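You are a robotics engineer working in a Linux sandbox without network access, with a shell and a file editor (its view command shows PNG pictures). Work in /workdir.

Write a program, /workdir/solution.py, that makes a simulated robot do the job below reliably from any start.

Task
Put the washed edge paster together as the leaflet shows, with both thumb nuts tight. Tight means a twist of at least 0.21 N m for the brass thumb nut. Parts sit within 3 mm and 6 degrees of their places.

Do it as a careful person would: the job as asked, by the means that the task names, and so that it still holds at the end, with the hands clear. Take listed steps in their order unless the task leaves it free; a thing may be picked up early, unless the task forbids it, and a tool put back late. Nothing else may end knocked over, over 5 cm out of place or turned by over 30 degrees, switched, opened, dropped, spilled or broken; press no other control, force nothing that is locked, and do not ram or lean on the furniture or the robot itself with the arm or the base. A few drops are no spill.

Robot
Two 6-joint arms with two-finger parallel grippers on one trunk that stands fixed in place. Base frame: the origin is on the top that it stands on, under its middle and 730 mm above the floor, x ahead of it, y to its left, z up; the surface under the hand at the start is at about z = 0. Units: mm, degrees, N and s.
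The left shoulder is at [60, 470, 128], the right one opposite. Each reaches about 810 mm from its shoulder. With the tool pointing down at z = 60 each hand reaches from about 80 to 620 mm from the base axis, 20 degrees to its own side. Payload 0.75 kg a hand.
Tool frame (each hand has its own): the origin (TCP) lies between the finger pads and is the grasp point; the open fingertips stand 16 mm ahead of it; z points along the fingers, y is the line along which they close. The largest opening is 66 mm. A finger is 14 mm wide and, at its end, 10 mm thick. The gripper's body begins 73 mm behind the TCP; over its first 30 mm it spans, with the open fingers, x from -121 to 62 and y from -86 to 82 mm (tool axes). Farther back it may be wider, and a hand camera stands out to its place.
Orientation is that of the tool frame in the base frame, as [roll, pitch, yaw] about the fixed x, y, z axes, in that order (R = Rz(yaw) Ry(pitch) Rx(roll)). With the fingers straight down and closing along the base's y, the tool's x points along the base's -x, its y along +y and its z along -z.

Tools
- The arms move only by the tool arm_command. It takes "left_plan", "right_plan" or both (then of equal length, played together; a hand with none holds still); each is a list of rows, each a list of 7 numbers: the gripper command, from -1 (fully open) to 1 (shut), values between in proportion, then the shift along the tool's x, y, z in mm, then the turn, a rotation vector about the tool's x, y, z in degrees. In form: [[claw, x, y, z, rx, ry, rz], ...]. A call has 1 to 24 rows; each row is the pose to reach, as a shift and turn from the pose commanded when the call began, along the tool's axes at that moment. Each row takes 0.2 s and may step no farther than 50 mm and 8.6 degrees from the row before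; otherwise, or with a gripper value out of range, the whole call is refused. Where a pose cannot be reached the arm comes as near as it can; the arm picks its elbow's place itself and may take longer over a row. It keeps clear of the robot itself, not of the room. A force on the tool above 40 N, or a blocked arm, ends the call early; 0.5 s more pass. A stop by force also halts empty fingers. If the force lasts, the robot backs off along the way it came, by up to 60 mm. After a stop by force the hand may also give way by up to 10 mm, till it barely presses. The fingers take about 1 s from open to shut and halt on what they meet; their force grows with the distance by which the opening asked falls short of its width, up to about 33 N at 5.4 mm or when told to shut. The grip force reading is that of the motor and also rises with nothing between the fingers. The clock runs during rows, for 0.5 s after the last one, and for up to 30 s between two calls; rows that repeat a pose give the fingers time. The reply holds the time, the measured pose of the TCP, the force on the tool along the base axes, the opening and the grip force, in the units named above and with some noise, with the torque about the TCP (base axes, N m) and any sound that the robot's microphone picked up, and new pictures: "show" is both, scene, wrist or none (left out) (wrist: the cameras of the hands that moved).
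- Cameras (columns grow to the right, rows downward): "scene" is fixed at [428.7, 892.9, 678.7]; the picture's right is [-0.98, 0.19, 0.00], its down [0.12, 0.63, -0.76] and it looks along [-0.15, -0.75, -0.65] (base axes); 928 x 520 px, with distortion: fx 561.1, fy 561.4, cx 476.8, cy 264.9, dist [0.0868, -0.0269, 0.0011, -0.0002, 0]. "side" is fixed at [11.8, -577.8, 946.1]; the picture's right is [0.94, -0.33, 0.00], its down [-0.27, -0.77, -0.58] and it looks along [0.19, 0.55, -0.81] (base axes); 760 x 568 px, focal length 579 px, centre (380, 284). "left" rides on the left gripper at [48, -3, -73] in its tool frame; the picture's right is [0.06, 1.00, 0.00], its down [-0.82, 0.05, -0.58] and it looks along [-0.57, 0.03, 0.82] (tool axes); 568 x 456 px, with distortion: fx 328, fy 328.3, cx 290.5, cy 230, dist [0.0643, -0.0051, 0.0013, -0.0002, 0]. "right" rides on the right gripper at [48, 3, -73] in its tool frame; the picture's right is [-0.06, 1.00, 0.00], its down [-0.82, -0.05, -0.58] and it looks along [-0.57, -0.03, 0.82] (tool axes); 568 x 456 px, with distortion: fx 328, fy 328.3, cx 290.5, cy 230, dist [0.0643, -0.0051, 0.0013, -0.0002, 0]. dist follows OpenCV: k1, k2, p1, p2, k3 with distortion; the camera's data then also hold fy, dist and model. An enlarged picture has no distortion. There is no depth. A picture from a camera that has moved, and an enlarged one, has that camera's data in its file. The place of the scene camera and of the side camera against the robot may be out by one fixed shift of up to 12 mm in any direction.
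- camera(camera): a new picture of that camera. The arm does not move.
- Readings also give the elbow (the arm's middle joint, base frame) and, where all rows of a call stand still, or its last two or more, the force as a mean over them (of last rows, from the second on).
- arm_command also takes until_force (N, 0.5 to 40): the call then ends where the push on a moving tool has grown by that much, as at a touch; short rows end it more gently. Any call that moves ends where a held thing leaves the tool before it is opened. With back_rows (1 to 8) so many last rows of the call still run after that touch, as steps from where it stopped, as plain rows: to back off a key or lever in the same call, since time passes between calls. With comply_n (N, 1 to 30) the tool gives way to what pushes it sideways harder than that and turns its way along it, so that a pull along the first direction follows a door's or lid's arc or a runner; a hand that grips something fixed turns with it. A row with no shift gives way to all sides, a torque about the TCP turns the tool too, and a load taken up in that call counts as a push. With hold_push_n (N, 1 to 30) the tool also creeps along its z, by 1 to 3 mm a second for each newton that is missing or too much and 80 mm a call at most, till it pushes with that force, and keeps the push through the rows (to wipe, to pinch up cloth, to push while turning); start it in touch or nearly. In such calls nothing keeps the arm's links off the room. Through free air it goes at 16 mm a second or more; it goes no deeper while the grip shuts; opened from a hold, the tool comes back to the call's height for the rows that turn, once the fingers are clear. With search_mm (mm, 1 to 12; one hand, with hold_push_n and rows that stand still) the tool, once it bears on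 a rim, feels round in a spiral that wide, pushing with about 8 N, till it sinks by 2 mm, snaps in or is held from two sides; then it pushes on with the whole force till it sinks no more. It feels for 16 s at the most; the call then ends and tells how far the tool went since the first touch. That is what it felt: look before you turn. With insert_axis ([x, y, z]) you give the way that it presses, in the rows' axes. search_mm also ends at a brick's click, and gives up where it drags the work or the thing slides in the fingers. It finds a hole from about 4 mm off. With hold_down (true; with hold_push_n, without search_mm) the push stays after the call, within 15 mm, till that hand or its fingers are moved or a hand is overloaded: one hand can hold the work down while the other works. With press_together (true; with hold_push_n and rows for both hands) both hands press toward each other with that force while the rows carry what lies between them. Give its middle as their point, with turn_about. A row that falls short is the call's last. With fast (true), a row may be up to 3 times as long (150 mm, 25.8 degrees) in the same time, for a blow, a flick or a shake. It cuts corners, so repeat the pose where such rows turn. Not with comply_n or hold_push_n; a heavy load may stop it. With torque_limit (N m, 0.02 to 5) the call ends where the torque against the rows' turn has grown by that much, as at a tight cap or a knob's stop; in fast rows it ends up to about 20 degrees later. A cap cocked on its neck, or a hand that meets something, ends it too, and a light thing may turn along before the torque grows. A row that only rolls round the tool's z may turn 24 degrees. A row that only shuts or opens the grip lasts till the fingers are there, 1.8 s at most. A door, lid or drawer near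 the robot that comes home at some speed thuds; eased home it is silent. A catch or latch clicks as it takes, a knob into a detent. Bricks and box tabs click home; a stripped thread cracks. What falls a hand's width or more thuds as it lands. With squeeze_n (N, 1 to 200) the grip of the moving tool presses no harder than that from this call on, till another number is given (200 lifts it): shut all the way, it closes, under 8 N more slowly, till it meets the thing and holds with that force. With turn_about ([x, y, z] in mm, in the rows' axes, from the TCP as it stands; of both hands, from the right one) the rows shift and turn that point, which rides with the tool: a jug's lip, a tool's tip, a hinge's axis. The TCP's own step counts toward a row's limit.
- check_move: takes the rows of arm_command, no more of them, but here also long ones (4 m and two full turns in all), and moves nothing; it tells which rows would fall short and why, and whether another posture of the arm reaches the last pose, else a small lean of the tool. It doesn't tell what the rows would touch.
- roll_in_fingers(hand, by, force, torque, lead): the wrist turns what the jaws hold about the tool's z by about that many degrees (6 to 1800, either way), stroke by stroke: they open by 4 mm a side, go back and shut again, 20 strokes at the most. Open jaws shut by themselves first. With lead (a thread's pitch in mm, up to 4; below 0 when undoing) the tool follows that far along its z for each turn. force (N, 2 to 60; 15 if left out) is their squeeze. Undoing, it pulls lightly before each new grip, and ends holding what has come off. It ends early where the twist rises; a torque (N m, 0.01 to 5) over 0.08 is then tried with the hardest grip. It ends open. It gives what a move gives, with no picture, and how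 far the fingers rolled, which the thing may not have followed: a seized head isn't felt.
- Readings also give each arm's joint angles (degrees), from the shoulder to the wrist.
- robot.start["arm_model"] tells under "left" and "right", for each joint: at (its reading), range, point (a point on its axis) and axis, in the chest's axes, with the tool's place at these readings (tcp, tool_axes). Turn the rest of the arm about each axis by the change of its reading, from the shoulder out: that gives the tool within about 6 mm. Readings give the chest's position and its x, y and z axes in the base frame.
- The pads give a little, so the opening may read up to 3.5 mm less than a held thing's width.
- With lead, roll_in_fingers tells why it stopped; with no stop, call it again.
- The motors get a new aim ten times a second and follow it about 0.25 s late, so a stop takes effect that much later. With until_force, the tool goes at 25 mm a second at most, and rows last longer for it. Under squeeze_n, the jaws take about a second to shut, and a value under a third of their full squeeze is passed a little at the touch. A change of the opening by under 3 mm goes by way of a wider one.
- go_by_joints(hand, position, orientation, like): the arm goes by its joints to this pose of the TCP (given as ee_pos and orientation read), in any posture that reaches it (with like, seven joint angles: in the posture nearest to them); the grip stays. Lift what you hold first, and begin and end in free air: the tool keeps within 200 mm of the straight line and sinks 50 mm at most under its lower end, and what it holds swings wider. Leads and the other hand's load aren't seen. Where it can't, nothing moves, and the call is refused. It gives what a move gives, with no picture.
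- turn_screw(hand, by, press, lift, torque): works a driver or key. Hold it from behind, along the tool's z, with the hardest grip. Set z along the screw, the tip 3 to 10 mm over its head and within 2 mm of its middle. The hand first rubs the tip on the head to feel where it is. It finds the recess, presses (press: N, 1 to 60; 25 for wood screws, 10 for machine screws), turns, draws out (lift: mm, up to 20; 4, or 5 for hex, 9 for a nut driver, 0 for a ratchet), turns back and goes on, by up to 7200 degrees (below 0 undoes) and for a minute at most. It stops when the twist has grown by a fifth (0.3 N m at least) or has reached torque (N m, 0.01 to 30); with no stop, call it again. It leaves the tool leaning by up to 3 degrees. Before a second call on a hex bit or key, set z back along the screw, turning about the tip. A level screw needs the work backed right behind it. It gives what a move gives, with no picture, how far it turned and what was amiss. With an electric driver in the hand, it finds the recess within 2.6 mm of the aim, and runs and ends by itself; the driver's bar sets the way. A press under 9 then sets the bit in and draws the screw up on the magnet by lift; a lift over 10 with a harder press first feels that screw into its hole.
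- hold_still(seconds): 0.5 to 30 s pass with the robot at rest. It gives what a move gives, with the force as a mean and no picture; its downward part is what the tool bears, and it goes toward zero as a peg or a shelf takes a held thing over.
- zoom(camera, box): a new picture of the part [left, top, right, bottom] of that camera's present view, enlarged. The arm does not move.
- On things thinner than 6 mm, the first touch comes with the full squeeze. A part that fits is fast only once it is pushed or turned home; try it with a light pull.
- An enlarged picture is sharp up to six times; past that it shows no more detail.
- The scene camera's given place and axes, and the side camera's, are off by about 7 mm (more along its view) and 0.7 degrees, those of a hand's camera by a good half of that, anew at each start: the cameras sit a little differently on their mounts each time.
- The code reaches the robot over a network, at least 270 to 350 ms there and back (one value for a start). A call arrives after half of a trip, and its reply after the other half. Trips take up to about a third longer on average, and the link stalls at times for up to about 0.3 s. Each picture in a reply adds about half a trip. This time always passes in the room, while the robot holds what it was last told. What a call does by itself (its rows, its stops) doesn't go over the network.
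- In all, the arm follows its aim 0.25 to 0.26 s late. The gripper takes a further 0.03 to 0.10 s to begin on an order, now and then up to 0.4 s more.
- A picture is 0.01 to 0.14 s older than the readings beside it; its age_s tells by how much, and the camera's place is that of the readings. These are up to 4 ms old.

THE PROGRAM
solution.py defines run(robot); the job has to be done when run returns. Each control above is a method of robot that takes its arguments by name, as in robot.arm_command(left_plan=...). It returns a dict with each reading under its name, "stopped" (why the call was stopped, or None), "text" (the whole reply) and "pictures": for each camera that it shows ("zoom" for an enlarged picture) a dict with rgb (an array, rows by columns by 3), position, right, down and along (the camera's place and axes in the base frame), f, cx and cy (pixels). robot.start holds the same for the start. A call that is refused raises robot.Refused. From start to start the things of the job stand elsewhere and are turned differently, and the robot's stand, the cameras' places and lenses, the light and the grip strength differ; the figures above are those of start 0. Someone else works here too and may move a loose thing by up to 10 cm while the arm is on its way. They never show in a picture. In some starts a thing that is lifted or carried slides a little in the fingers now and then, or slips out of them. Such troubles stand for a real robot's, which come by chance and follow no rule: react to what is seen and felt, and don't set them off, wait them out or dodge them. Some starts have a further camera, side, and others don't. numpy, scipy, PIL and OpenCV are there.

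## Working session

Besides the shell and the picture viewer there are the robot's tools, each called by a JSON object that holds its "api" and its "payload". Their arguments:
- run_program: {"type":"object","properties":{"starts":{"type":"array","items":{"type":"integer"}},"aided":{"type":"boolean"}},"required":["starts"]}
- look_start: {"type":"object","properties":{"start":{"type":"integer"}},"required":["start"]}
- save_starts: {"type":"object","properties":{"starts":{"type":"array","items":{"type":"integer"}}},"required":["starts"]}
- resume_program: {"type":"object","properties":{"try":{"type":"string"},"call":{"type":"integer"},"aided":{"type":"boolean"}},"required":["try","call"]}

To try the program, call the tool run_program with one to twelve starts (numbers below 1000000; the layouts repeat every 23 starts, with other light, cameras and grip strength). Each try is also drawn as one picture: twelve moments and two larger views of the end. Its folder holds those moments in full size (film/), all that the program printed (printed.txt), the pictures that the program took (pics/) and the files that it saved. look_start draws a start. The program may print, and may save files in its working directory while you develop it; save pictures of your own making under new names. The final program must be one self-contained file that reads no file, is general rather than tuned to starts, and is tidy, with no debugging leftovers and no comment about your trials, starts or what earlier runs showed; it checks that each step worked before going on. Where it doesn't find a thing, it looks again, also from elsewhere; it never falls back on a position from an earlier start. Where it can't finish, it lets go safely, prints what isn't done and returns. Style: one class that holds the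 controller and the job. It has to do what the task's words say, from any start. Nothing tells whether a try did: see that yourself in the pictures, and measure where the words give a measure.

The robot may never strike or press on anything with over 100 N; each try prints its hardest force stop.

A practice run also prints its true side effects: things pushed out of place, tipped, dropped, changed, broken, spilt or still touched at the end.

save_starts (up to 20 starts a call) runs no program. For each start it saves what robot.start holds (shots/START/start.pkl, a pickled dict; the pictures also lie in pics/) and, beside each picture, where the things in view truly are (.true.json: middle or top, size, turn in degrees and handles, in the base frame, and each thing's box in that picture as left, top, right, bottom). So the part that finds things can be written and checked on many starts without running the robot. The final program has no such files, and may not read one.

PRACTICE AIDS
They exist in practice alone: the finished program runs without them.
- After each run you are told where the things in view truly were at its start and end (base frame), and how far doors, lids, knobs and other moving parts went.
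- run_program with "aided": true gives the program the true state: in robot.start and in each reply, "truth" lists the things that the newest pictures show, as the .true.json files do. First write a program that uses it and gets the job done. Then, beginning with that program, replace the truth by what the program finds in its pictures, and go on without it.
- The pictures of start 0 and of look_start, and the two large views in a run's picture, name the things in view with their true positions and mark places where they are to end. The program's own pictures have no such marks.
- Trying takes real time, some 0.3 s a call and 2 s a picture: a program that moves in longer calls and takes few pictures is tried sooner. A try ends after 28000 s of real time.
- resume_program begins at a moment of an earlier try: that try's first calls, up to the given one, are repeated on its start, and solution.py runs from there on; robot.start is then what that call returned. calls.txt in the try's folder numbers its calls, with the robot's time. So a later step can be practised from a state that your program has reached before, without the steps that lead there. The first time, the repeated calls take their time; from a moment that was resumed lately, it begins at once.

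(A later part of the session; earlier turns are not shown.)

```bash
cd /workdir; cat src/e_plan.py src/f_find.py
```

```text
# ---------------------------------------------------------------- planning

WIDE_OPEN, NUT_OPENING = 66, 42
CRUISE_HEIGHT = 140.0


def raised(pose, height):
    return shift(z=height) @ pose


def lowest_point(shape, pose):
    return (shape.corners @ pose[2, :3]).min() + pose[2, 3]


def highest_point(shape, pose):
    return (shape.corners @ pose[2, :3]).max() + pose[2, 3]


def gap_to(obstacles, shape, pose, far=30.0):
    return min([gap_between(shape, pose, *obstacle, far) for obstacle in obstacles], default=far)


def own_gap(arm, joints, shape, pose):
    """The gap between a shape that this arm carries and its own upper arm."""
    return gap_between(shape, pose, UPPER_ARM, link_poses(arm.shoulder, joints + arm.zeros)[1])


def ways_to_hold(kind, pose):
    """The grasps that come from above and keep off the table: their indices, their twins' and the tool's poses."""
    tools = pose @ kind.twins[:, None] @ kind.grasps
    tilts = np.degrees(np.arccos(np.clip(-tools[..., 2, 2], -1, 1)))
    twins, grasps = np.nonzero((tilts < 67) & (np.abs(tools[..., 2, 1]) < 0.45))
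    tools = tools[twins, grasps]
    floor = np.array([lowest_point(hand_shape(approach_opening(kind, grasp)), tool)
                      for grasp, tool in zip(grasps, tools)])
    costs = (tilts[twins, grasps] / 30) ** 2 + (tools[:, 2, 1] / 0.2) ** 2 + np.exp(-floor / 1.0) + (
        0.5 * kind.costs[grasps])
    keep = floor > 0.3
    return Record(grasps=grasps[keep], twins=twins[keep], tools=tools[keep], costs=costs[keep])


def approach_opening(kind, grasp):
    return int(np.clip(kind.widths[grasp] + 14, 26, WIDE_OPEN))


def release_opening(kind, grasp):
    return int(max(kind.widths[grasp] + 5, 18))


def reach_costs(arm, tools, stroke):
    """The strain of holding the tool there and of lifting it straight up by stroke."""
    return (strain(arm, joints_for(arm, tools)) + strain(arm, joints_for(arm, shift(z=stroke) @ tools))) / 2


def room_cost(arm, tool, opening, obstacles, least):
    """A cost for coming down on this tool pose near the obstacles; infinite where the gap falls under least."""
    hand, gap = hand_shape(opening), 30.0
    for height in (0, 12, 30, 60, 100):
        joints = lean_into_reach(arm, raised(tool, height))
        if joints is None:
            return np.inf
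        pose = tool_at(arm, joints)
        gap = min(gap, gap_to(obstacles, hand, pose, 15.0), own_gap(arm, joints, hand, pose) - 15)
        if gap < least:
            return np.inf
    return 1.5 * np.exp(-(gap - least) / 3)


def make_stop(arm, kind, pose, obstacles, stroke=10.0, seat=False):
    """A place where an arm may take or leave a part, with the cost of each way to hold it there."""
    ways = ways_to_hold(kind, pose)
    return Record(arm=arm, kind=kind, pose=pose, obstacles=obstacles, seat=seat, ways=ways, known={}, stroke=stroke,
                  bounds=ways.costs + reach_costs(arm, ways.tools, stroke))


def best_way(stop, grasp):
    """The least cost of this grasp at the stop, and the pose of the part (one of its twins) that goes with it."""
    if grasp not in stop.known:
        kind, best = stop.kind, (np.inf, None)
        opening = (release_opening if stop.seat else approach_opening)(kind, grasp)
        rows = np.flatnonzero(stop.ways.grasps == grasp)
        if gap_between(hand_shape(release_opening(kind, grasp)), kind.grasps[grasp], kind.shape, np.eye(4)) > 0.8:
            for row in rows[np.argsort(stop.bounds[rows])]:
                if stop.bounds[row] >= best[0]:
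                    break
                cost = stop.bounds[row] + room_cost(stop.arm, stop.ways.tools[row], opening, stop.obstacles,
                                                    0.7 if stop.seat else 2.0)
                if cost < best[0]:
                    best = cost, stop.pose @ kind.twins[stop.ways.twins[row]]
        stop.known[grasp] = best
    return stop.known[grasp]


def least_bounds(stop):
    bounds = np.full(len(stop.kind.grasps), np.inf)
    np.minimum.at(bounds, stop.ways.grasps, stop.bounds)
    return bounds


def best_move(source, target):
    """The best grasp to take a part from one stop to another with the same arm, or None."""
    bounds, best = least_bounds(source) + least_bounds(target), None
    for grasp in np.argsort(bounds):
        if bounds[grasp] >= (best.cost if best else np.inf):
            break
        take_cost, take = best_way(source, grasp)
        leave_cost, leave = best_way(target, grasp) if take is not None else (np.inf, None)
        if take_cost + leave_cost < (best.cost if best else np.inf):
            best = Record(arm=source.arm, grasp=grasp, take=take, leave=leave, cost=take_cost + leave_cost,
                          source=source, target=target)
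    return best


def grasp_costs(stop):
    return np.array([best_way(stop, grasp)[0] if np.isfinite(bound) else np.inf
                     for grasp, bound in enumerate(least_bounds(stop))])


def free_spots(kind, obstacles):
    """Places on the table between the arms where the part may be put down."""
    spots = np.array([(x, y, 0.0) for x in range(70, 520, 30) for y in range(-330, 331, 30)])
    room = np.full(len(spots), 60.0)
    for shape, pose in obstacles:
        for height in (3, 20):
            room = np.minimum(room, -depth_inside(shape, carry(inv(pose), spots + height * Z)))
    return spots[room > min(np.sort(kind.shape.high - kind.shape.low)[1] / 2 + 15, 50)]


def righting_rests(kind, pose):
    """The ways to lie on the table, one move from this pose, that are the fewest further moves from upright."""
    holds = [set(ways_to_hold(kind, rest).grasps) for rest in kind.rests]
    here, level = set(ways_to_hold(kind, pose).grasps), [0]
    for _ in kind.rests:
        near = [kind.rests[k] for k in level if len(holds[k] & here) > 1]
        if near:
            return near
        level = [k for k, hold in enumerate(holds) if any(len(hold & holds[j]) > 1 for j in level)]
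    return []


def relay_moves(sources, targets, obstacles, rests):
    """The first move of the best way by a stop on the table, for a change of hand or of the side that is up.

    Without targets, the best move to any stop with one of these rests."""
    kind = sources[0].kind
    first, last = ([grasp_costs(stop) for stop in stops] for stops in (sources, targets))
    spots, options = free_spots(kind, obstacles), []
    places = np.array([shift(*spot) @ turn(Z, yaw) for spot in spots for yaw in range(0, 360, 20)])
    for rest in rests:
        rest = shift(*-carry(rest, kind.centre) * (1, 1, 0)) @ rest
        ways = ways_to_hold(kind, rest)
        totals = np.full((2, len(places)), np.inf)
        for total, stops, costs in zip(totals, (sources, targets), (first, last)):
            for stop, cost in zip(stops, costs):
                there = cost[ways.grasps] + ways.costs
                rows = [row for row in np.argsort(there)[:40] if np.isfinite(there[row])]
                if rows:
                    reach = reach_costs(stop.arm, places[:, None] @ ways.tools[rows], 10.0)
                    np.minimum(total, (there[rows] + reach).min(axis=1), out=total)
        bounds = (totals.sum(axis=0) if targets else totals[0]) + carry(rest, kind.centre)[2] / 40
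        options += [(bounds[i], places[i] @ rest) for i in np.argsort(bounds)[:600] if np.isfinite(bounds[i])]
    best, tried = None, 0
    for bound, pose in sorted(options, key=lambda option: option[0]):
        if best and (bound >= best.cost or tried > 12):
            break
        gap = gap_to(obstacles, kind.shape, pose)
        if gap < 14:
            continue
        tried += 1
        stops = [make_stop(source.arm, kind, pose, obstacles) for source in sources]
        there = cheapest(best_move(source, stop) for source, stop in zip(sources, stops))
        onward = there
        if there and targets:
            onward = cheapest(best_move(stop, target) for stop, target in zip(stops, targets))
        if onward:
            there.cost += onward.cost + 2 * np.exp(-(gap - 14) / 6)
            best = cheapest([best, there])
    return best


def cheapest(moves):
    return min((move for move in moves if move), key=lambda move: move.cost, default=None)


def between(start, end, step=6.0):
    count = int(np.abs(end - start).max() / step) + 1
    return [start + (end - start) * (k + 1) / count for k in range(count)]


def paced(arm, path, pace):
    """The path cut into rows of at most pace mm and 7.5 degrees, starting and ending gently."""
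    tools = [tool_pose(arm.drawn_shoulder, joints) for joints in path]
    steps = np.array([to_step(inv(a) @ b) for a, b in zip(tools, tools[1:])])
    lengths = np.maximum(np.linalg.norm(steps[:, :3], axis=1) / pace, np.linalg.norm(steps[:, 3:], axis=1) / 7.5)
    lengths[0] = max(lengths[0], 0.5)
    along = np.r_[0, np.cumsum(lengths + 1e-6)]
    speeds = np.ones(int(along[-1]) + (3 if along[-1] > 3 else 1))
    if along[-1] > 3:
        speeds[[0, 1, -2, -1]] = 0.3, 0.7, 0.7, 0.3
    marks = np.cumsum(speeds) * along[-1] / speeds.sum()
    return np.transpose([np.interp(marks, along, column) for column in path.T])


def carried_shapes(arm, joints):
    tool = tool_at(arm, joints)
    shapes = [(hand_shape(round(arm.opening)), tool)]
    return shapes + [(arm.load.kind.shape, tool @ arm.load.in_hand)] if arm.load else shapes


def underside(arm, joints):
    return min(lowest_point(*carried) for carried in carried_shapes(arm, joints))


def climb(arm, joints, height):
    """A path straight up from these joints until the hand and its load are all above this height."""
    path, tool = [joints], tool_at(arm, joints)
    for rise in np.arange(10.0, 400.0, 10.0):
        if underside(arm, path[-1]) >= height:
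            break
        higher = lean_into_reach(arm, raised(tool, rise))
        if higher is None:
            break
        path.append(higher)
    return path


def path_gap(arm, path, obstacles):
    return min(min(gap_to(obstacles, *carried), own_gap(arm, joints, *carried), underside(arm, joints) - 90)
               for joints in path for carried in carried_shapes(arm, joints))


def find_route(arm, goal, obstacles):
    """A path of joint angles to the goal: up, across above everything on the table, and down."""
    routes = []
    for height, tuck in ((0, 0), (CRUISE_HEIGHT, 0), (180, 0), (180, 0.4), (230, 0.8)):
        up, down = climb(arm, arm.reading, height), climb(arm, goal, height)[::-1]
        corners = [up[-1]] + [end + tuck * (TUCKED - end) * (0, 1, 1, 1, 1, 0) for end in (up[-1], down[0])] + [down[0]]
        across = [joints for start, end in zip(corners, corners[1:]) if np.any(start != end)
                  for joints in between(start, end)]
        gap = path_gap(arm, [up[-1]] + across, obstacles)
        routes.append((gap, up[1:] + across + down[1:]))
        if gap >= (16 if height else 28):
            return routes[-1][1]
    gap, route = max(routes, key=lambda option: option[0])
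    if gap < 4:
        raise RuntimeError(f"the {arm.hand} hand finds no free way")
    return route


TUCKED = np.array([0.0, -20.0, 100.0, 0.0, 90.0, 0.0])


def looking_postures(arm, targets, distances, slants):
    """All postures on a grid that put a target in the free, upper middle of the hand's picture, and their tools."""
    tools = np.array([turn(Z, bearing) @ turn(Y, slant) @ shift(z=distance) @ DOWN @ turn(Z, roll) @ turn(X, -14)
                      for distance, slant in itertools.product(distances, slants)
                      for bearing in range(0, 360 if slant else 1, 30) for roll in range(0, 360, 30)]) @ inv(arm.mount)
    tools = np.concatenate([shift(*target) @ tools for target in targets])
    joints = joints_for(arm, tools)
    keep = (strain(arm, joints) < 0.9) & (joints[:, 2] > 38) & (tools[:, 2, 2] < -0.5) & (tools[:, 2, 3] > 175)
    return joints[keep], tools[keep]


def first_free(arm, postures, obstacles):
    """The first of these postures in which the open hand is well clear of everything, or None."""
    hand = hand_shape(WIDE_OPEN)
    for joints in postures:
        tool = tool_at(arm, joints)
        if gap_to(obstacles, hand, tool) > 25 and own_gap(arm, joints, hand, tool) > 25:
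            return joints
    return None


def sight(arm, cameras, places):
    """How well, from 0 to 1, the hand's camera shows each place from each of these poses."""
    fingers = cv2.dilate(outline_mask(arm.lens, finger_shape(WIDE_OPEN), inv(arm.mount)), np.ones((31, 31)))
    seen = np.float32((places - cameras[:, None, :3, 3]) @ cameras[:, :3, :3])
    pixels = project(arm.lens, seen)
    return (in_picture(arm.lens, pixels, 15) & (sample(fingers, pixels) == 0)) * np.minimum(
        460 / np.linalg.norm(seen, axis=2), 1) ** 4


def next_view(arm, places, wanted, distance, obstacles):
    """The posture that shows most of what is still wanted at the places, or None if little is to be gained."""
    rng = np.random.default_rng(0)
    places, wanted = places[wanted > 0.2], wanted[wanted > 0.2]
    if not len(places):
        return None
    postures, tools = looking_postures(arm, rng.permutation(places)[:25], (distance,), (0, 22))
    if not len(postures):
        return None
    gain = np.minimum(sight(arm, tools @ arm.mount, places), wanted).sum(axis=1)
    merit = gain / (1 + strain(arm, postures) / 2 + np.abs(postures - arm.reading).max(axis=1) / 400)
    return first_free(arm, [postures[k] for k in np.argsort(-merit)[:200] if gain[k] > 4], obstacles)


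TABLE = np.array([(x, y, 15.0) for x in range(0, 601, 30) for y in range(-630, 631, 30)])


# ---------------------------------------------------------------- finding things

def place_shot(shot):
    """Work out, by what is known of the arm now, from where a picture was taken."""
    shot.tool = tool_at(shot.arm, shot.joints)
    shot.camera, shot.fingers = shot.tool @ shot.arm.mount, (finger_shape(shot.opening), shot.tool, 1.0)
    return shot


def edge_field(view, blur):
    """The direction of the edges near each pixel, as a doubled angle."""
    slope_x, slope_y = slopes_of(view)
    field = cv2.merge([(slope_x ** 2 - slope_y ** 2).sum(axis=2), 2 * (slope_x * slope_y).sum(axis=2)])
    field /= (slope_x ** 2 + slope_y ** 2).sum(axis=2, keepdims=True) + 0.025 ** 2
    return cv2.GaussianBlur(field, (0, 0), blur) * max(1.0, blur / 1.5)


def covered_pixels(shot, screens):
    mask = np.zeros(shot.view.size[::-1], np.uint8)
    for shape, pose, *_ in screens:
        mask |= outline_mask(shot.view, shape, inv(shot.camera) @ pose)
    return cv2.dilate(mask, np.ones((5, 5))) > 0


def make_clues(shot, kind, tolerance, screens):
    """What a picture tells about where a thing of this kind may be."""
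    view = shot.view
    scale = view.focal[0] / shot.camera[2, 3]
    blur, width = max(1.5, tolerance * scale), min(np.sort(kind.shape.high - kind.shape.low)[1], 60)
    free, tint = ~covered_pixels(shot, [shot.fingers] + screens), colour_mask(view, kind.colour)

    def square(millimetres):
        return np.ones((int(millimetres * scale) | 1,) * 2)

    if kind.colour in GREYS:
        blobs = (np.linalg.norm(edge_field(view, 1.0), axis=2) > 0.4) & (cv2.erode(tint * free, square(6)) > 0.3)
        blobs = cv2.erode(cv2.morphologyEx(np.uint8(blobs), cv2.MORPH_CLOSE, square(1.2 * width)), square(width / 2))
    else:
        blobs = cv2.morphologyEx(np.uint8((tint > 0.5) & free), cv2.MORPH_CLOSE, square(width))
        blobs = cv2.morphologyEx(blobs, cv2.MORPH_OPEN, square(7))
    return Record(view=view, back=inv(shot.camera), blur=blur, blobs=blobs, free=free,
                  field=np.dstack([edge_field(view, blur), free]).astype(np.float32),
                  tint=cv2.GaussianBlur(tint, (0, 0), blur / 2))


def seed_groups(clues, height, spacing, most):
    """Groups of places at this height where most pictures show a blob, each with the pictures that show it best."""
    grid = np.stack(np.meshgrid(np.arange(-40, 680, spacing), np.arange(-650, 650, spacing), [height]), -1)[:, :, 0]
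    sights, votes = np.zeros((2, len(clues)) + grid.shape[:2], np.float32)
    for clue, sight, vote in zip(clues, sights, votes):
        seen = carry(clue.back, grid)
        pixels = project(clue.view, seen).round().astype(int)
        inside = in_picture(clue.view, pixels) & (np.linalg.norm(seen, axis=-1) < 650)
        columns, rows = pixels[inside].T
        sight[inside] = clue.free[rows, columns] * (400 / np.linalg.norm(seen[inside], axis=1)) ** 2
        vote[inside] = sight[inside] * clue.blobs[rows, columns]
    count, labels = cv2.connectedComponents((votes.sum(axis=0) > 0.5 * sights.sum(axis=0) + 0.1).astype(np.uint8))
    for label in range(1, count):
        group = labels == label
        worth = votes[:, group].sum(axis=1)
        if group.sum() > 3:
            yield grid[group], [clues[k] for k in np.argsort(-worth)[:most] if worth[k] > 0]


def match_places(clue, kind, pose, offsets):
    """How well the picture shows the kind in this pose, shifted by each offset, and how much of it is in view."""
    edges = visible_edges(clue.view, kind.shape, clue.back @ pose, most=60, whole=True)
    if len(edges.index) < 10:
        return np.zeros((2, len(offsets)))
    seen = np.float32(carry(clue.back @ pose, edges.point)) + np.float32(offsets @ clue.back[:3, :3].T)[:, None]
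    pixels = project(clue.view, seen)
    field = sample(clue.field, pixels)
    x, y = edges.normal.T
    own = edges.colour == kind.colour
    inner, beyond = (sample(clue.tint, pixels + k * clue.blur * edges.normal) for k in (-1.3, 1.3))
    score = np.minimum(field[..., 0] * (x * x - y * y) + field[..., 1] * 2 * x * y, 1.0) * (1 - 0.7 * own * (1 - inner))
    if kind.colour not in GREYS:
        score = np.where(own & edges.outer, (score + inner) / 2 - beyond, score)
    shown = in_picture(clue.view, pixels) * field[..., 2]
    return np.array([(score * shown).mean(axis=1), shown.mean(axis=1)])


def pictures_for(kind):
    """How many pictures it takes to show all of a thing."""
    return max(3, int(kind.shape.radius / 28))


def propose(shots, kind, rests, screens):
    """Rough poses, the likeliest first, in which a thing of this kind may lie in the pictures."""
    tolerance = max(2.0, kind.shape.radius / 22)
    clues, proposals = [make_clues(shot, kind, tolerance, screens) for shot in shots], []
    for rest in rests:
        mark = carry(rest, kind.mark)
        alike = (np.abs(rest[2, :3] @ kind.twins[:, :3, :3] - rest[2, :3]).max(axis=1) < 0.01).sum()
        yaws = np.arange(*(kind.yaws or (0, 360 / alike)), np.degrees(2 * tolerance / kind.shape.radius))
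        for places, best_clues in seed_groups(clues, mark[2], 1.6 * tolerance, pictures_for(kind)):
            middle, best = places.mean(axis=0), Record(score=0.2)
            for yaw in yaws:
                pose = shift(*middle) @ turn(Z, yaw) @ shift(*-mark) @ rest
                total, shown = sum(match_places(clue, kind, pose, places - middle) for clue in best_clues)
                score = total / (shown + 0.3)
                if score.max() > best.score:
                    best = Record(score=score.max(), pose=shift(*places[np.argmax(score)] - middle) @ pose)
            if best.score > 0.2:
                proposals.append(best)
    return sorted(proposals, key=lambda proposal: -proposal.score)


def resting_spread(kind, pose, millimetres, degrees, lift):
    """The spread of a thing that lies on the table. A roller may also rest on something, up to about lift higher."""
    level = inv(pose) @ shift(*carry(pose, kind.centre))
    if kind.round_about is X:
        level = level @ turn(Z, yaw_of(pose))
        return spread_of((millimetres, millimetres, lift), (0.1, lift / 2, degrees), level)
    return spread_of((millimetres, millimetres, 0.7), (0.4, 0.4, degrees), level)


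def confirm(shots, kind, pose, screens):
    """Fit a proposal to the pictures that show it best."""
    views = [(shot.view, shot.camera, [shot.fingers] + screens) for shot in shots]
    worth = []
    for view, camera, blocking in views:
        back = inv(camera)
        edges = visible_edges(view, kind.shape, back @ pose, [(s, back @ p, m) for s, p, m in blocking[:1]], 2000)
        worth.append(edges.outer.sum() / np.linalg.norm(camera[:3, 3] - pose[:3, 3]) ** 2)
    size = max(2.5, kind.shape.radius / 30)
    spread = resting_spread(kind, pose, size, np.degrees(1.3 * size / kind.shape.radius), 8.0)
    fit = fit_shape([views[k] for k in np.argsort(worth)[::-1][:pictures_for(kind)]], kind.shape, pose, spread, most=250)
    fit.quality = (fit.support + fit.outer_support) / 2 * min(1.0, fit.count / 150) ** 0.5
    return fit


def find_kind(shots, kind, screens, thorough):
    """The best fit of a thing of this kind in the pictures, or None. Unless thorough, a clear upright one will do."""
    fits, behind = [], [screen for screen in screens if screen[0] is not CRADLE.shape]
    for rests in (kind.rests[:1], kind.rests[1:]):
        if rests and (thorough or not fits or fits[0].quality < 0.6):
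            fits += [confirm(shots, kind, proposal.pose, screens)
                     for proposal in propose(shots, kind, rests, behind)[:3 + len(rests)]]
            fits.sort(key=lambda fit: -fit.quality)
    print(f"  {kind.name}:", *(f"{fit.quality:.2f}@{fit.pose[:3, 3].round()}" for fit in fits[:3]))
    return fits[0] if fits and fits[0].quality > (0.55 if kind.colour in GREYS else 0.42) else None
```

```bash
cd /workdir; sed -n 1,390p src/g_job.py
```

```text
# ---------------------------------------------------------------- the robot and its job

class EdgePasterJob:
    def __init__(self, robot):
        self.robot = robot
        self.troubles = (RuntimeError, robot.Refused)
        self.arms = [make_arm(hand, robot.start) for hand in ("left", "right")]
        self.frame = None
        self.things = []
        self.lost_at = None
        self.frame_in_doubt = False

    # ------------------------------------------------------------ moving

    def note(self, reply):
        for arm in self.arms:
            arm.reading = read_joints(reply, arm.hand, arm.drawn_shoulder)
            arm.opening = max(reply[arm.hand + "_opening"], 0.0)
        return reply

    def resume(self, arm, reply):
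        """After a call that moved the arm by itself, take its aim to be where it stands."""
        sag = gravity_sag(arm.reading)
        measured = "commanded pose is now the measured one" in reply["text"]
        arm.intent, arm.aim = arm.reading, arm.reading - (0 if measured else sag)
        arm.leaning, arm.adrift = np.sign(sag) * measured, True

    def anchor(self, arm):
        """Rows tell only changes of the aim. In free air, tell the arm the aim itself, and bend a straight elbow."""
        bend = (40 - arm.reading[2]) / (TUCKED[2] - arm.reading[2]) if arm.reading[2] < LOWEST[2] else 0.0
        joints = arm.reading + bend * (TUCKED - arm.reading) * (0, 1, 1, 0, 1, 0)
        aim = joints - gravity_sag(joints)
        tool = tool_pose(arm.drawn_shoulder, aim)
        try:
            self.note(self.robot.go_by_joints(
                hand=arm.hand, position=tool[:3, 3].tolist(), like=np.insert(aim * JOINT_SIGNS[arm.hand], 2, 0).tolist(),
                orientation=Rotation.from_matrix(tool[:3, :3]).as_euler("xyz", degrees=True).tolist()))
        except self.robot.Refused as refusal:
            print(refusal)
            return
        arm.aim, arm.leaning, arm.adrift = aim, np.zeros(6), False

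    def send(self, arm, aims):
        """Play these joint aims, one a row."""
        for first in range(0, len(aims), 22):
            back, batch = inv(tool_pose(arm.drawn_shoulder, arm.aim)), aims[first:first + 22]
            rows = [[arm.claw] + to_step(back @ tool_pose(arm.drawn_shoulder, aim)).tolist() for aim in batch]
            reply = self.note(self.robot.arm_command(**{arm.hand + "_plan": rows}, show="none"))
            if reply["stopped"]:
                self.resume(arm, reply)
                raise RuntimeError(f"the {arm.hand} hand was stopped: {reply['stopped']}")
            arm.aim = batch[-1]

    def follow(self, arm, path, pace=30.0, touching=False):
        """Lead the joints along a path, at most pace mm a row, aiming past it by their sag and friction.

        In free air the path starts from the readings. In touch it starts from what was last intended, so that
        the arm keeps pressing."""
        start = farthest = arm.intent if touching else arm.reading
        lead, aims = arm.aim + gravity_sag(start) - start, [arm.aim]
        trust = np.where(np.abs(path[-1] - start) > JOINT_PLAY, 0.0 if touching else 0.6, 0.0)
        for joints in path:
            ahead = joints - farthest
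            turns = (np.abs(ahead) > JOINT_PLAY) & (ahead * arm.leaning <= 0)
            arm.leaning = np.where(turns, np.sign(ahead), arm.leaning)
            farthest = np.where(ahead * arm.leaning > 0, joints, farthest)
            slack = np.where(turns, 1.0, trust) * (arm.leaning * friction_lag(joints) - lead)
            if len(aims) == 1 and np.any(turns):
                aims.append(arm.aim + 0.8 * slack)
            lead, trust = lead + slack, 0.0
            aims.append(joints - gravity_sag(joints) + lead)
        arm.intent = path[-1]
        self.send(arm, paced(arm, np.array(aims), pace))

    def relax(self, arm):
        """Stop pressing, so that the hand does not spring away when it lets go."""
        self.send(arm, paced(arm, np.array([arm.aim, arm.reading - gravity_sag(arm.reading)]), 8.0))
        arm.intent, arm.leaning = arm.reading, np.zeros(6)

    def glide(self, arm, tool, pace=12.0, touching=False):
        """Move the tool in a straight line."""
        start = tool_at(arm, arm.intent if touching else arm.reading)
        step = to_step(inv(start) @ tool)
        count = int(max(np.linalg.norm(step[:3]) / 8, np.linalg.norm(step[3:]) / 6)) + 1
        path = [lean_into_reach(arm, start @ from_step(step * (k + 1) / count)) for k in range(count)]
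        if any(joints is None for joints in path):
            raise RuntimeError(f"the {arm.hand} hand cannot reach there")
        self.follow(arm, path, pace, touching)

    def ease(self, arm, tool, point=FINGERTIP * Z):
        """Make a last small correction."""
        goal = fine_step(arm, tool, point)
        if goal is None:
            raise RuntimeError(f"the {arm.hand} hand cannot reach there")
        self.follow(arm, [goal], 6.0)

    def travel(self, arm, goal):
        if goal is None:
            raise RuntimeError(f"the {arm.hand} hand cannot reach there")
        if arm.adrift and underside(arm, arm.reading) > 130:
            self.anchor(arm)
        self.follow(arm, find_route(arm, goal, self.obstacles(arm.load)))

    def set_jaws(self, arm, opening):
        arm.claw = float(np.clip(1 - 2 * opening / WIDE_OPEN, -1, 1))
        self.note(self.robot.arm_command(**{arm.hand + "_plan": [[arm.claw] + [0] * 6]}, show="none"))

    def open_wide(self, arm):
        if not arm.load and (arm.claw > -1 or arm.opening < WIDE_OPEN - 2):
            self.set_jaws(arm, WIDE_OPEN)

    def rise(self, arm):
        """Go straight up, above everything on the table."""
        path = climb(arm, arm.reading, CRUISE_HEIGHT)[1:]
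        if path:
            self.follow(arm, path, 12.0)

    def park(self, arm):
        if np.abs(arm.reading - TUCKED).max() > 5:
            self.travel(arm, TUCKED)

    def take_turn(self, arm):
        for other in self.arms:
            if other is not arm:
                self.park(other)

    def obstacles(self, *but):
        things = [(thing.kind.shape, thing.pose) for thing in self.things if not any(thing is other for other in but)]
        if not self.known(LEAFLET):
            things.append((BACK_OF_TABLE, np.eye(4)))
        return things + [(MAST, np.eye(4))] + [(PEDESTAL, arm.shoulder) for arm in self.arms]

    # ------------------------------------------------------------ looking

    def known(self, kind):
        return [thing for thing in self.things if thing.kind is kind]

    def screens(self, *but):
        return [(shape, pose, 0.7) for shape, pose in self.obstacles(*but) if shape is not BACK_OF_TABLE]

    def look(self, arm):
        view = make_view(self.robot.camera(camera=arm.hand)["pictures"][arm.hand])
        joints = solve_joints(arm.drawn_shoulder, view.pose @ inv(arm.drawn_mount))
        shot = place_shot(Record(view=view, arm=arm, joints=joints, opening=round(arm.opening)))
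        if arm.load:
            arm.load.pose = shot.tool @ arm.load.in_hand
        return shot

    def look_around(self, arm, places, shots, need, distance):
        """Add pictures, one at a time, until the places have been seen that well."""
        for _ in range(6):
            wanted = np.full(len(places), need)
            for shot in shots:
                shown = sight(shot.arm, shot.camera[None], places)[0]
                for thing in self.known(FRAME) + self.known(LEAFLET):
                    back = inv(thing.pose)
                    shown *= ~hidden_by(thing.kind.shape, carry(back, shot.camera[:3, 3]), carry(back, places + 5 * Z))
                wanted -= shown
            goal = next_view(arm, places, wanted, distance, self.obstacles())
            if goal is None:
                return
            self.take_turn(arm)
            self.open_wide(arm)
            self.travel(arm, goal)
            shots.append(self.look(arm))
            yield shots[-1]

    def look_over(self, places, shots, need, distance):
        """Let each arm look at the places on its side."""
        for arm in sorted(self.arms, key=lambda arm: -np.abs(arm.reading - TUCKED).max()):
            reach = np.linalg.norm(places[:, :2] - arm.shoulder[:2, 3], axis=1)
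            own = (places[:, 1] * np.sign(arm.shoulder[1, 3]) >= 0) & (reach > 120) & (reach < 680)
            if own.any():
                list(self.look_around(arm, places[own], shots, need, distance))

    def fit(self, shot, thing, spread, guess=None):
        return fit_shape([(shot.view, shot.camera, [shot.fingers] + self.screens(thing))], thing.kind.shape,
                         thing.pose if guess is None else guess, spread)

    def refit(self, shot, thing, narrow, wide, guess=None):
        """Fit a thing that has most likely stayed within the narrow spread, but may have slipped within the wide."""
        stayed = self.fit(shot, thing, narrow, guess)
        slipped = self.fit(shot, thing, wide, guess)
        return slipped if slipped.support > stayed.support + 0.12 else stayed

    def find_frame(self, arm, shots):
        """Look around until a picture shows the frame, and take its rough pose from that."""
        middle = TABLE[np.linalg.norm(TABLE[:, :2] - (290, 0), axis=1) < 230]
        for shot in self.look_around(arm, middle, [], 2.0, 410):
            shots.append(shot)
            guesses = [proposal.pose @ half for proposal in propose([shot], FRAME, FRAME.rests, [])[:2]
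                       for half in HALF_TURNS]
            fits = [fit_shape([(shot.view, shot.camera, [shot.fingers])], FRAME.shape, guess,
                              spread_of((5, 5, 12), 3.0)) for guess in guesses]
            best = max(fits, key=lambda fit: fit.support, default=None)
            print("frame:", [round(fit.support, 2) for fit in fits])
            if best and best.support > 0.58 and best.count > 200:
                ray = best.pose[:3, 3] - shot.camera[:3, 3]
                return shift(*best.pose[:3, 3] - ray * best.pose[2, 3] / ray[2]) @ turn(Z, yaw_of(best.pose))
        return None

    def circle_frame(self, arm):
        """Pictures of the frame from six postures that differ as much as may be."""
        self.take_turn(arm)
        self.open_wide(arm)
        postures = looking_postures(arm, [self.frame.pose[:3, 3] + 30 * Z], (290, 340), (0, 15, 32))[0]
        chosen, apart, shots = [], 1000 - strain(arm, postures), []
        for _ in range(6):
            joints = first_free(arm, postures[np.argsort(-apart)], self.obstacles())
            if joints is None:
                raise RuntimeError(f"the {arm.hand} hand cannot get a look at the frame")
            chosen.append(joints)
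            apart = np.minimum(apart, np.linalg.norm((postures - joints) * (1, 1, 1, 1, 1, 0.3), axis=1))
        while chosen:
            self.travel(arm, chosen.pop(int(np.argmin([np.abs(goal - arm.reading).max() for goal in chosen]))))
            shots.append(self.look(arm))
        return shots

    def calibrate(self, arm, shots, sightings):
        """Learn how the camera sits on the hand from the fingertips, and how the arm truly stands from the frame."""
        fingers = fit_shape([(shot.view, arm.drawn_mount, []) for shot in shots], OPEN_TIPS, np.eye(4),
                            spread_of(3.5, 0.3, arm.drawn_mount))
        print(f"{arm.hand} fingers: {fingers.support:.2f}")
        if fingers.support > 0.5:
            arm.mount = inv(fingers.pose) @ arm.drawn_mount
        before = len(sightings)
        self.frame.pose, covariance = fit_errors(self.arms, sightings, self.frame.pose)
        for shot in shots:
            effects = error_effects(self.arms, arm, shot.joints, self.frame.pose)
            spread = root_of(effects @ covariance @ effects.T + np.diag([2] * 3 + [0.2] * 3))
            fit = self.fit(place_shot(shot), self.frame, spread)
            print(f"{arm.hand} calibration: {fit.support:.2f}", to_step(inv(self.frame.pose) @ fit.pose).round(1))
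            if fit.support > 0.5:
                sightings.append((arm, shot.joints, inv(shot.camera) @ fit.pose, fit.covariance))
                self.frame.pose, covariance = fit_errors(self.arms, sightings, self.frame.pose)
        print(f"{arm.hand} errors {np.linalg.norm(arm.errors):.1f}", self.frame.pose[:2, 3], yaw_of(self.frame.pose))
        return len(sightings) - before >= 4 and np.linalg.norm(arm.errors) < 8

    def survey(self):
        """Find the frame, calibrate both arms on it, and find everything else."""
        for first in self.arms * 2:
            shots, sightings, self.things = [], [], []
            pose = self.find_frame(first, shots)
            if pose is None:
                continue
            self.frame = make_thing(FRAME, pose)
            self.things.append(self.frame)
            for arm in sorted(self.arms, key=lambda arm: arm is not first):
                shots += self.circle_frame(arm)
                if not self.calibrate(arm, shots[-6:], sightings):
                    break
            else:
                shots = [place_shot(shot) for shot in shots]
                for need in (1.0, 2.0, 3.0):
                    self.look_over(TABLE, shots, need, 410)
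                    if self.take_stock(shots, STOCK, need > 1):
                        break
                return True
            for arm in self.arms:
                with_errors(arm, 0 * arm.errors)
        raise RuntimeError("the frame was not found")

    def take_stock(self, shots, stock, thorough):
        """Find in the pictures what is missing of the stock. Tells whether all of it is known now."""
        for kind, count in stock:
            while len(self.known(kind)) < count:
                fit = find_kind(shots, kind, self.screens(), thorough or kind is NUT)
                if fit is None:
                    break
                self.things.append(make_thing(kind, fit.pose))
        return all(len(self.known(kind)) >= count for kind, count in stock)

    def forget(self, thing):
        self.things = [other for other in self.things if other is not thing]
        self.lost_at = thing.pose[:2, 3]

    def search(self, kind):
        """Look for what is missing of a kind, in ever wider circles round where it was last known to be."""
        shots, stock = [], [entry for entry in STOCK if entry[0] is kind]
        distances = np.linalg.norm(TABLE[:, :2] - (0 if self.lost_at is None else self.lost_at), axis=1)
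        for radius, need, distance in ((130, 1.5, 300), (280, 1.5, 380), (2000, 1.0, 410), (2000, 2.5, 340)):
            self.look_over(TABLE[distances < radius], shots, need, distance)
            if shots and self.take_stock(shots, stock, True):
                return

    def find_moved_frame(self):
        """Look from above for the frame, which is not where it was."""
        parts, shots = [thing for thing in self.things if thing.seat], []
        for need in (1.5, 3.0):
            self.look_over(TABLE[np.linalg.norm(TABLE[:, :2] - self.frame.pose[:2, 3], axis=1) < 200], shots, need, 380)
            others = self.screens(self.frame, *parts)
            fits = []
            for pose in [self.frame.pose] + [proposal.pose for proposal in propose(shots, FRAME, FRAME.rests, others)[:3]]:
                mounted = [(part.kind.shape, pose @ inv(self.frame.pose) @ part.pose, 2.0) for part in parts]
                fits.append(confirm(shots, FRAME, pose, others + mounted))
            best = max(fits, key=lambda fit: fit.quality)
            print("  frame again:", [round(fit.quality, 2) for fit in fits], to_step(inv(self.frame.pose) @ best.pose).round(1))
            if best.quality > 0.55:
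                self.move_frame(flattened(best.pose))
                return
        raise RuntimeError("the frame was not found again")

    def move_frame(self, pose):
        change, self.frame.pose = pose @ inv(self.frame.pose), pose
        for thing in self.things:
            if thing.seat:
                thing.pose = change @ thing.pose

    def refit_frame(self, shot):
        """Update the frame's pose, and that of the parts in it, from a close picture."""
        flat = flattened(self.frame.pose)
        fit = self.refit(shot, self.frame, spread_of(0.5, (0.1, 0.1, 0.2)), spread_of((5, 5, 0.7), (0.2, 0.2, 2.5)), flat)
        print(f"  frame: {fit.support:.2f} of {fit.count}", to_step(inv(flat) @ fit.pose).round(1))
        if fit.count < 40:
            return
        if fit.support < 0.42:
            self.frame_in_doubt = True
            raise RuntimeError("the frame is not where it was")
        self.move_frame(fit.pose)

    def refit_loose(self, shot, thing):
        """Update the pose of a part that lies about where it is thought to."""
        fit = self.fit(shot, thing, resting_spread(thing.kind, thing.pose, 4, min(6, 300 / thing.kind.shape.radius), 2))
        print(f"  {thing.kind.name}: {fit.support:.2f} of {fit.count}", to_step(inv(thing.pose) @ fit.pose).round(1))
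        if fit.support < 0.45:
            return False
        thing.pose = fit.pose
        return True

    def refit_load(self, shot, arm):
        """Update how the part sits between the fingers."""
        thing = arm.load
        pads = inv(thing.in_hand) @ shift(PAD_MIDDLE, 0, FINGERTIP - 4)
        fit = self.refit(shot, thing, spread_of((1.0, 0.4, 0.5), (0.5, 2.0, 0.5), pads),
                         spread_of((5, 0.5, 4), (1, 10, 1), pads))
        print(f"  held {thing.kind.name}: {fit.support:.2f} of {fit.count}",
              to_step(inv(shot.tool) @ fit.pose @ inv(thing.in_hand)).round(1), arm.opening)
        if not self.holds(arm, thing) or fit.support < 0.3:
            raise RuntimeError(f"the {thing.kind.name} is not in the fingers as it should be")
        thing.pose, thing.in_hand = fit.pose, inv(shot.tool) @ fit.pose

    # ------------------------------------------------------------ handling parts

    def stops_for(self, thing, seat, entry):
        kind, obstacles = thing.kind, self.obstacles(thing)
        place, stroke = self.frame.pose @ shift(*seat), entry - seat[2] + 6
        return ([make_stop(arm, kind, thing.pose, obstacles) for arm in self.arms],
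                [make_stop(arm, kind, place, obstacles, stroke, True) for arm in self.arms])

    def plan_move(self, things, seats, entry):
        """Pair the loose parts with the free seats. Gives a part, its seat and the next move that brings it nearer."""
        pairs = {}
        for (i, thing), (j, seat) in itertools.product(enumerate(things), enumerate(seats)):
            sources, targets = self.stops_for(thing, seat, entry)
            move = cheapest(best_move(source, target) for source, target in zip(sources, targets))
            pairs[i, j] = Record(thing=thing, seat=seat, sources=sources, targets=targets, move=move,
                                 cost=min(move.cost, 12.0) if move else 12.0)
        pair = pairs[min(pairs, key=lambda key: 1.01 * pairs[key].cost + sum(
            other.cost for (i, j), other in pairs.items() if i != key[0] and j != key[1]))]
        kind, obstacles, move = pair.thing.kind, self.obstacles(pair.thing), pair.move
        if pair.cost > 5:
            relay = relay_moves(pair.sources, pair.targets, obstacles, kind.rests)
            if relay and (move is None or relay.cost + 3 < move.cost):
                move = relay
        move = move or relay_moves(pair.sources, [], obstacles, righting_rests(kind, pair.thing.pose))
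        if move is None:
            self.forget(pair.thing)
            raise RuntimeError(f"no hand can take the {kind.name} to its place")
        print(f"{kind.name}: {move.arm.hand} hand, cost {move.cost:.1f}, to the {'frame' if move.target.seat else 'table'}")
        return pair.thing, pair.seat, move

    def holds(self, arm, thing):
        return -4.5 < arm.opening - thing.kind.widths[thing.grasp] < 2.5

    def grip(self, arm, thing, opening):
        """Come down on a part from just above it, and shut the fingers on it."""
        grasp = thing.kind.grasps[thing.grasp]
        tool = thing.pose @ grasp
        self.set_jaws(arm, opening)
        for height in (max(tool_at(arm, arm.reading)[2, 3] - tool[2, 3] - 12, 12), 6, 2):
            self.glide(arm, raised(tool, height))
        self.ease(arm, raised(tool, 0.4))
        print("  at the part", to_step(inv(tool) @ tool_at(arm, arm.reading)).round(1))
        self.set_jaws(arm, 0)
        print(f"  closed to {arm.opening:.1f} on {thing.kind.widths[thing.grasp]}")
        if not self.holds(arm, thing):
            self.set_jaws(arm, opening)
            self.forget(thing)
```

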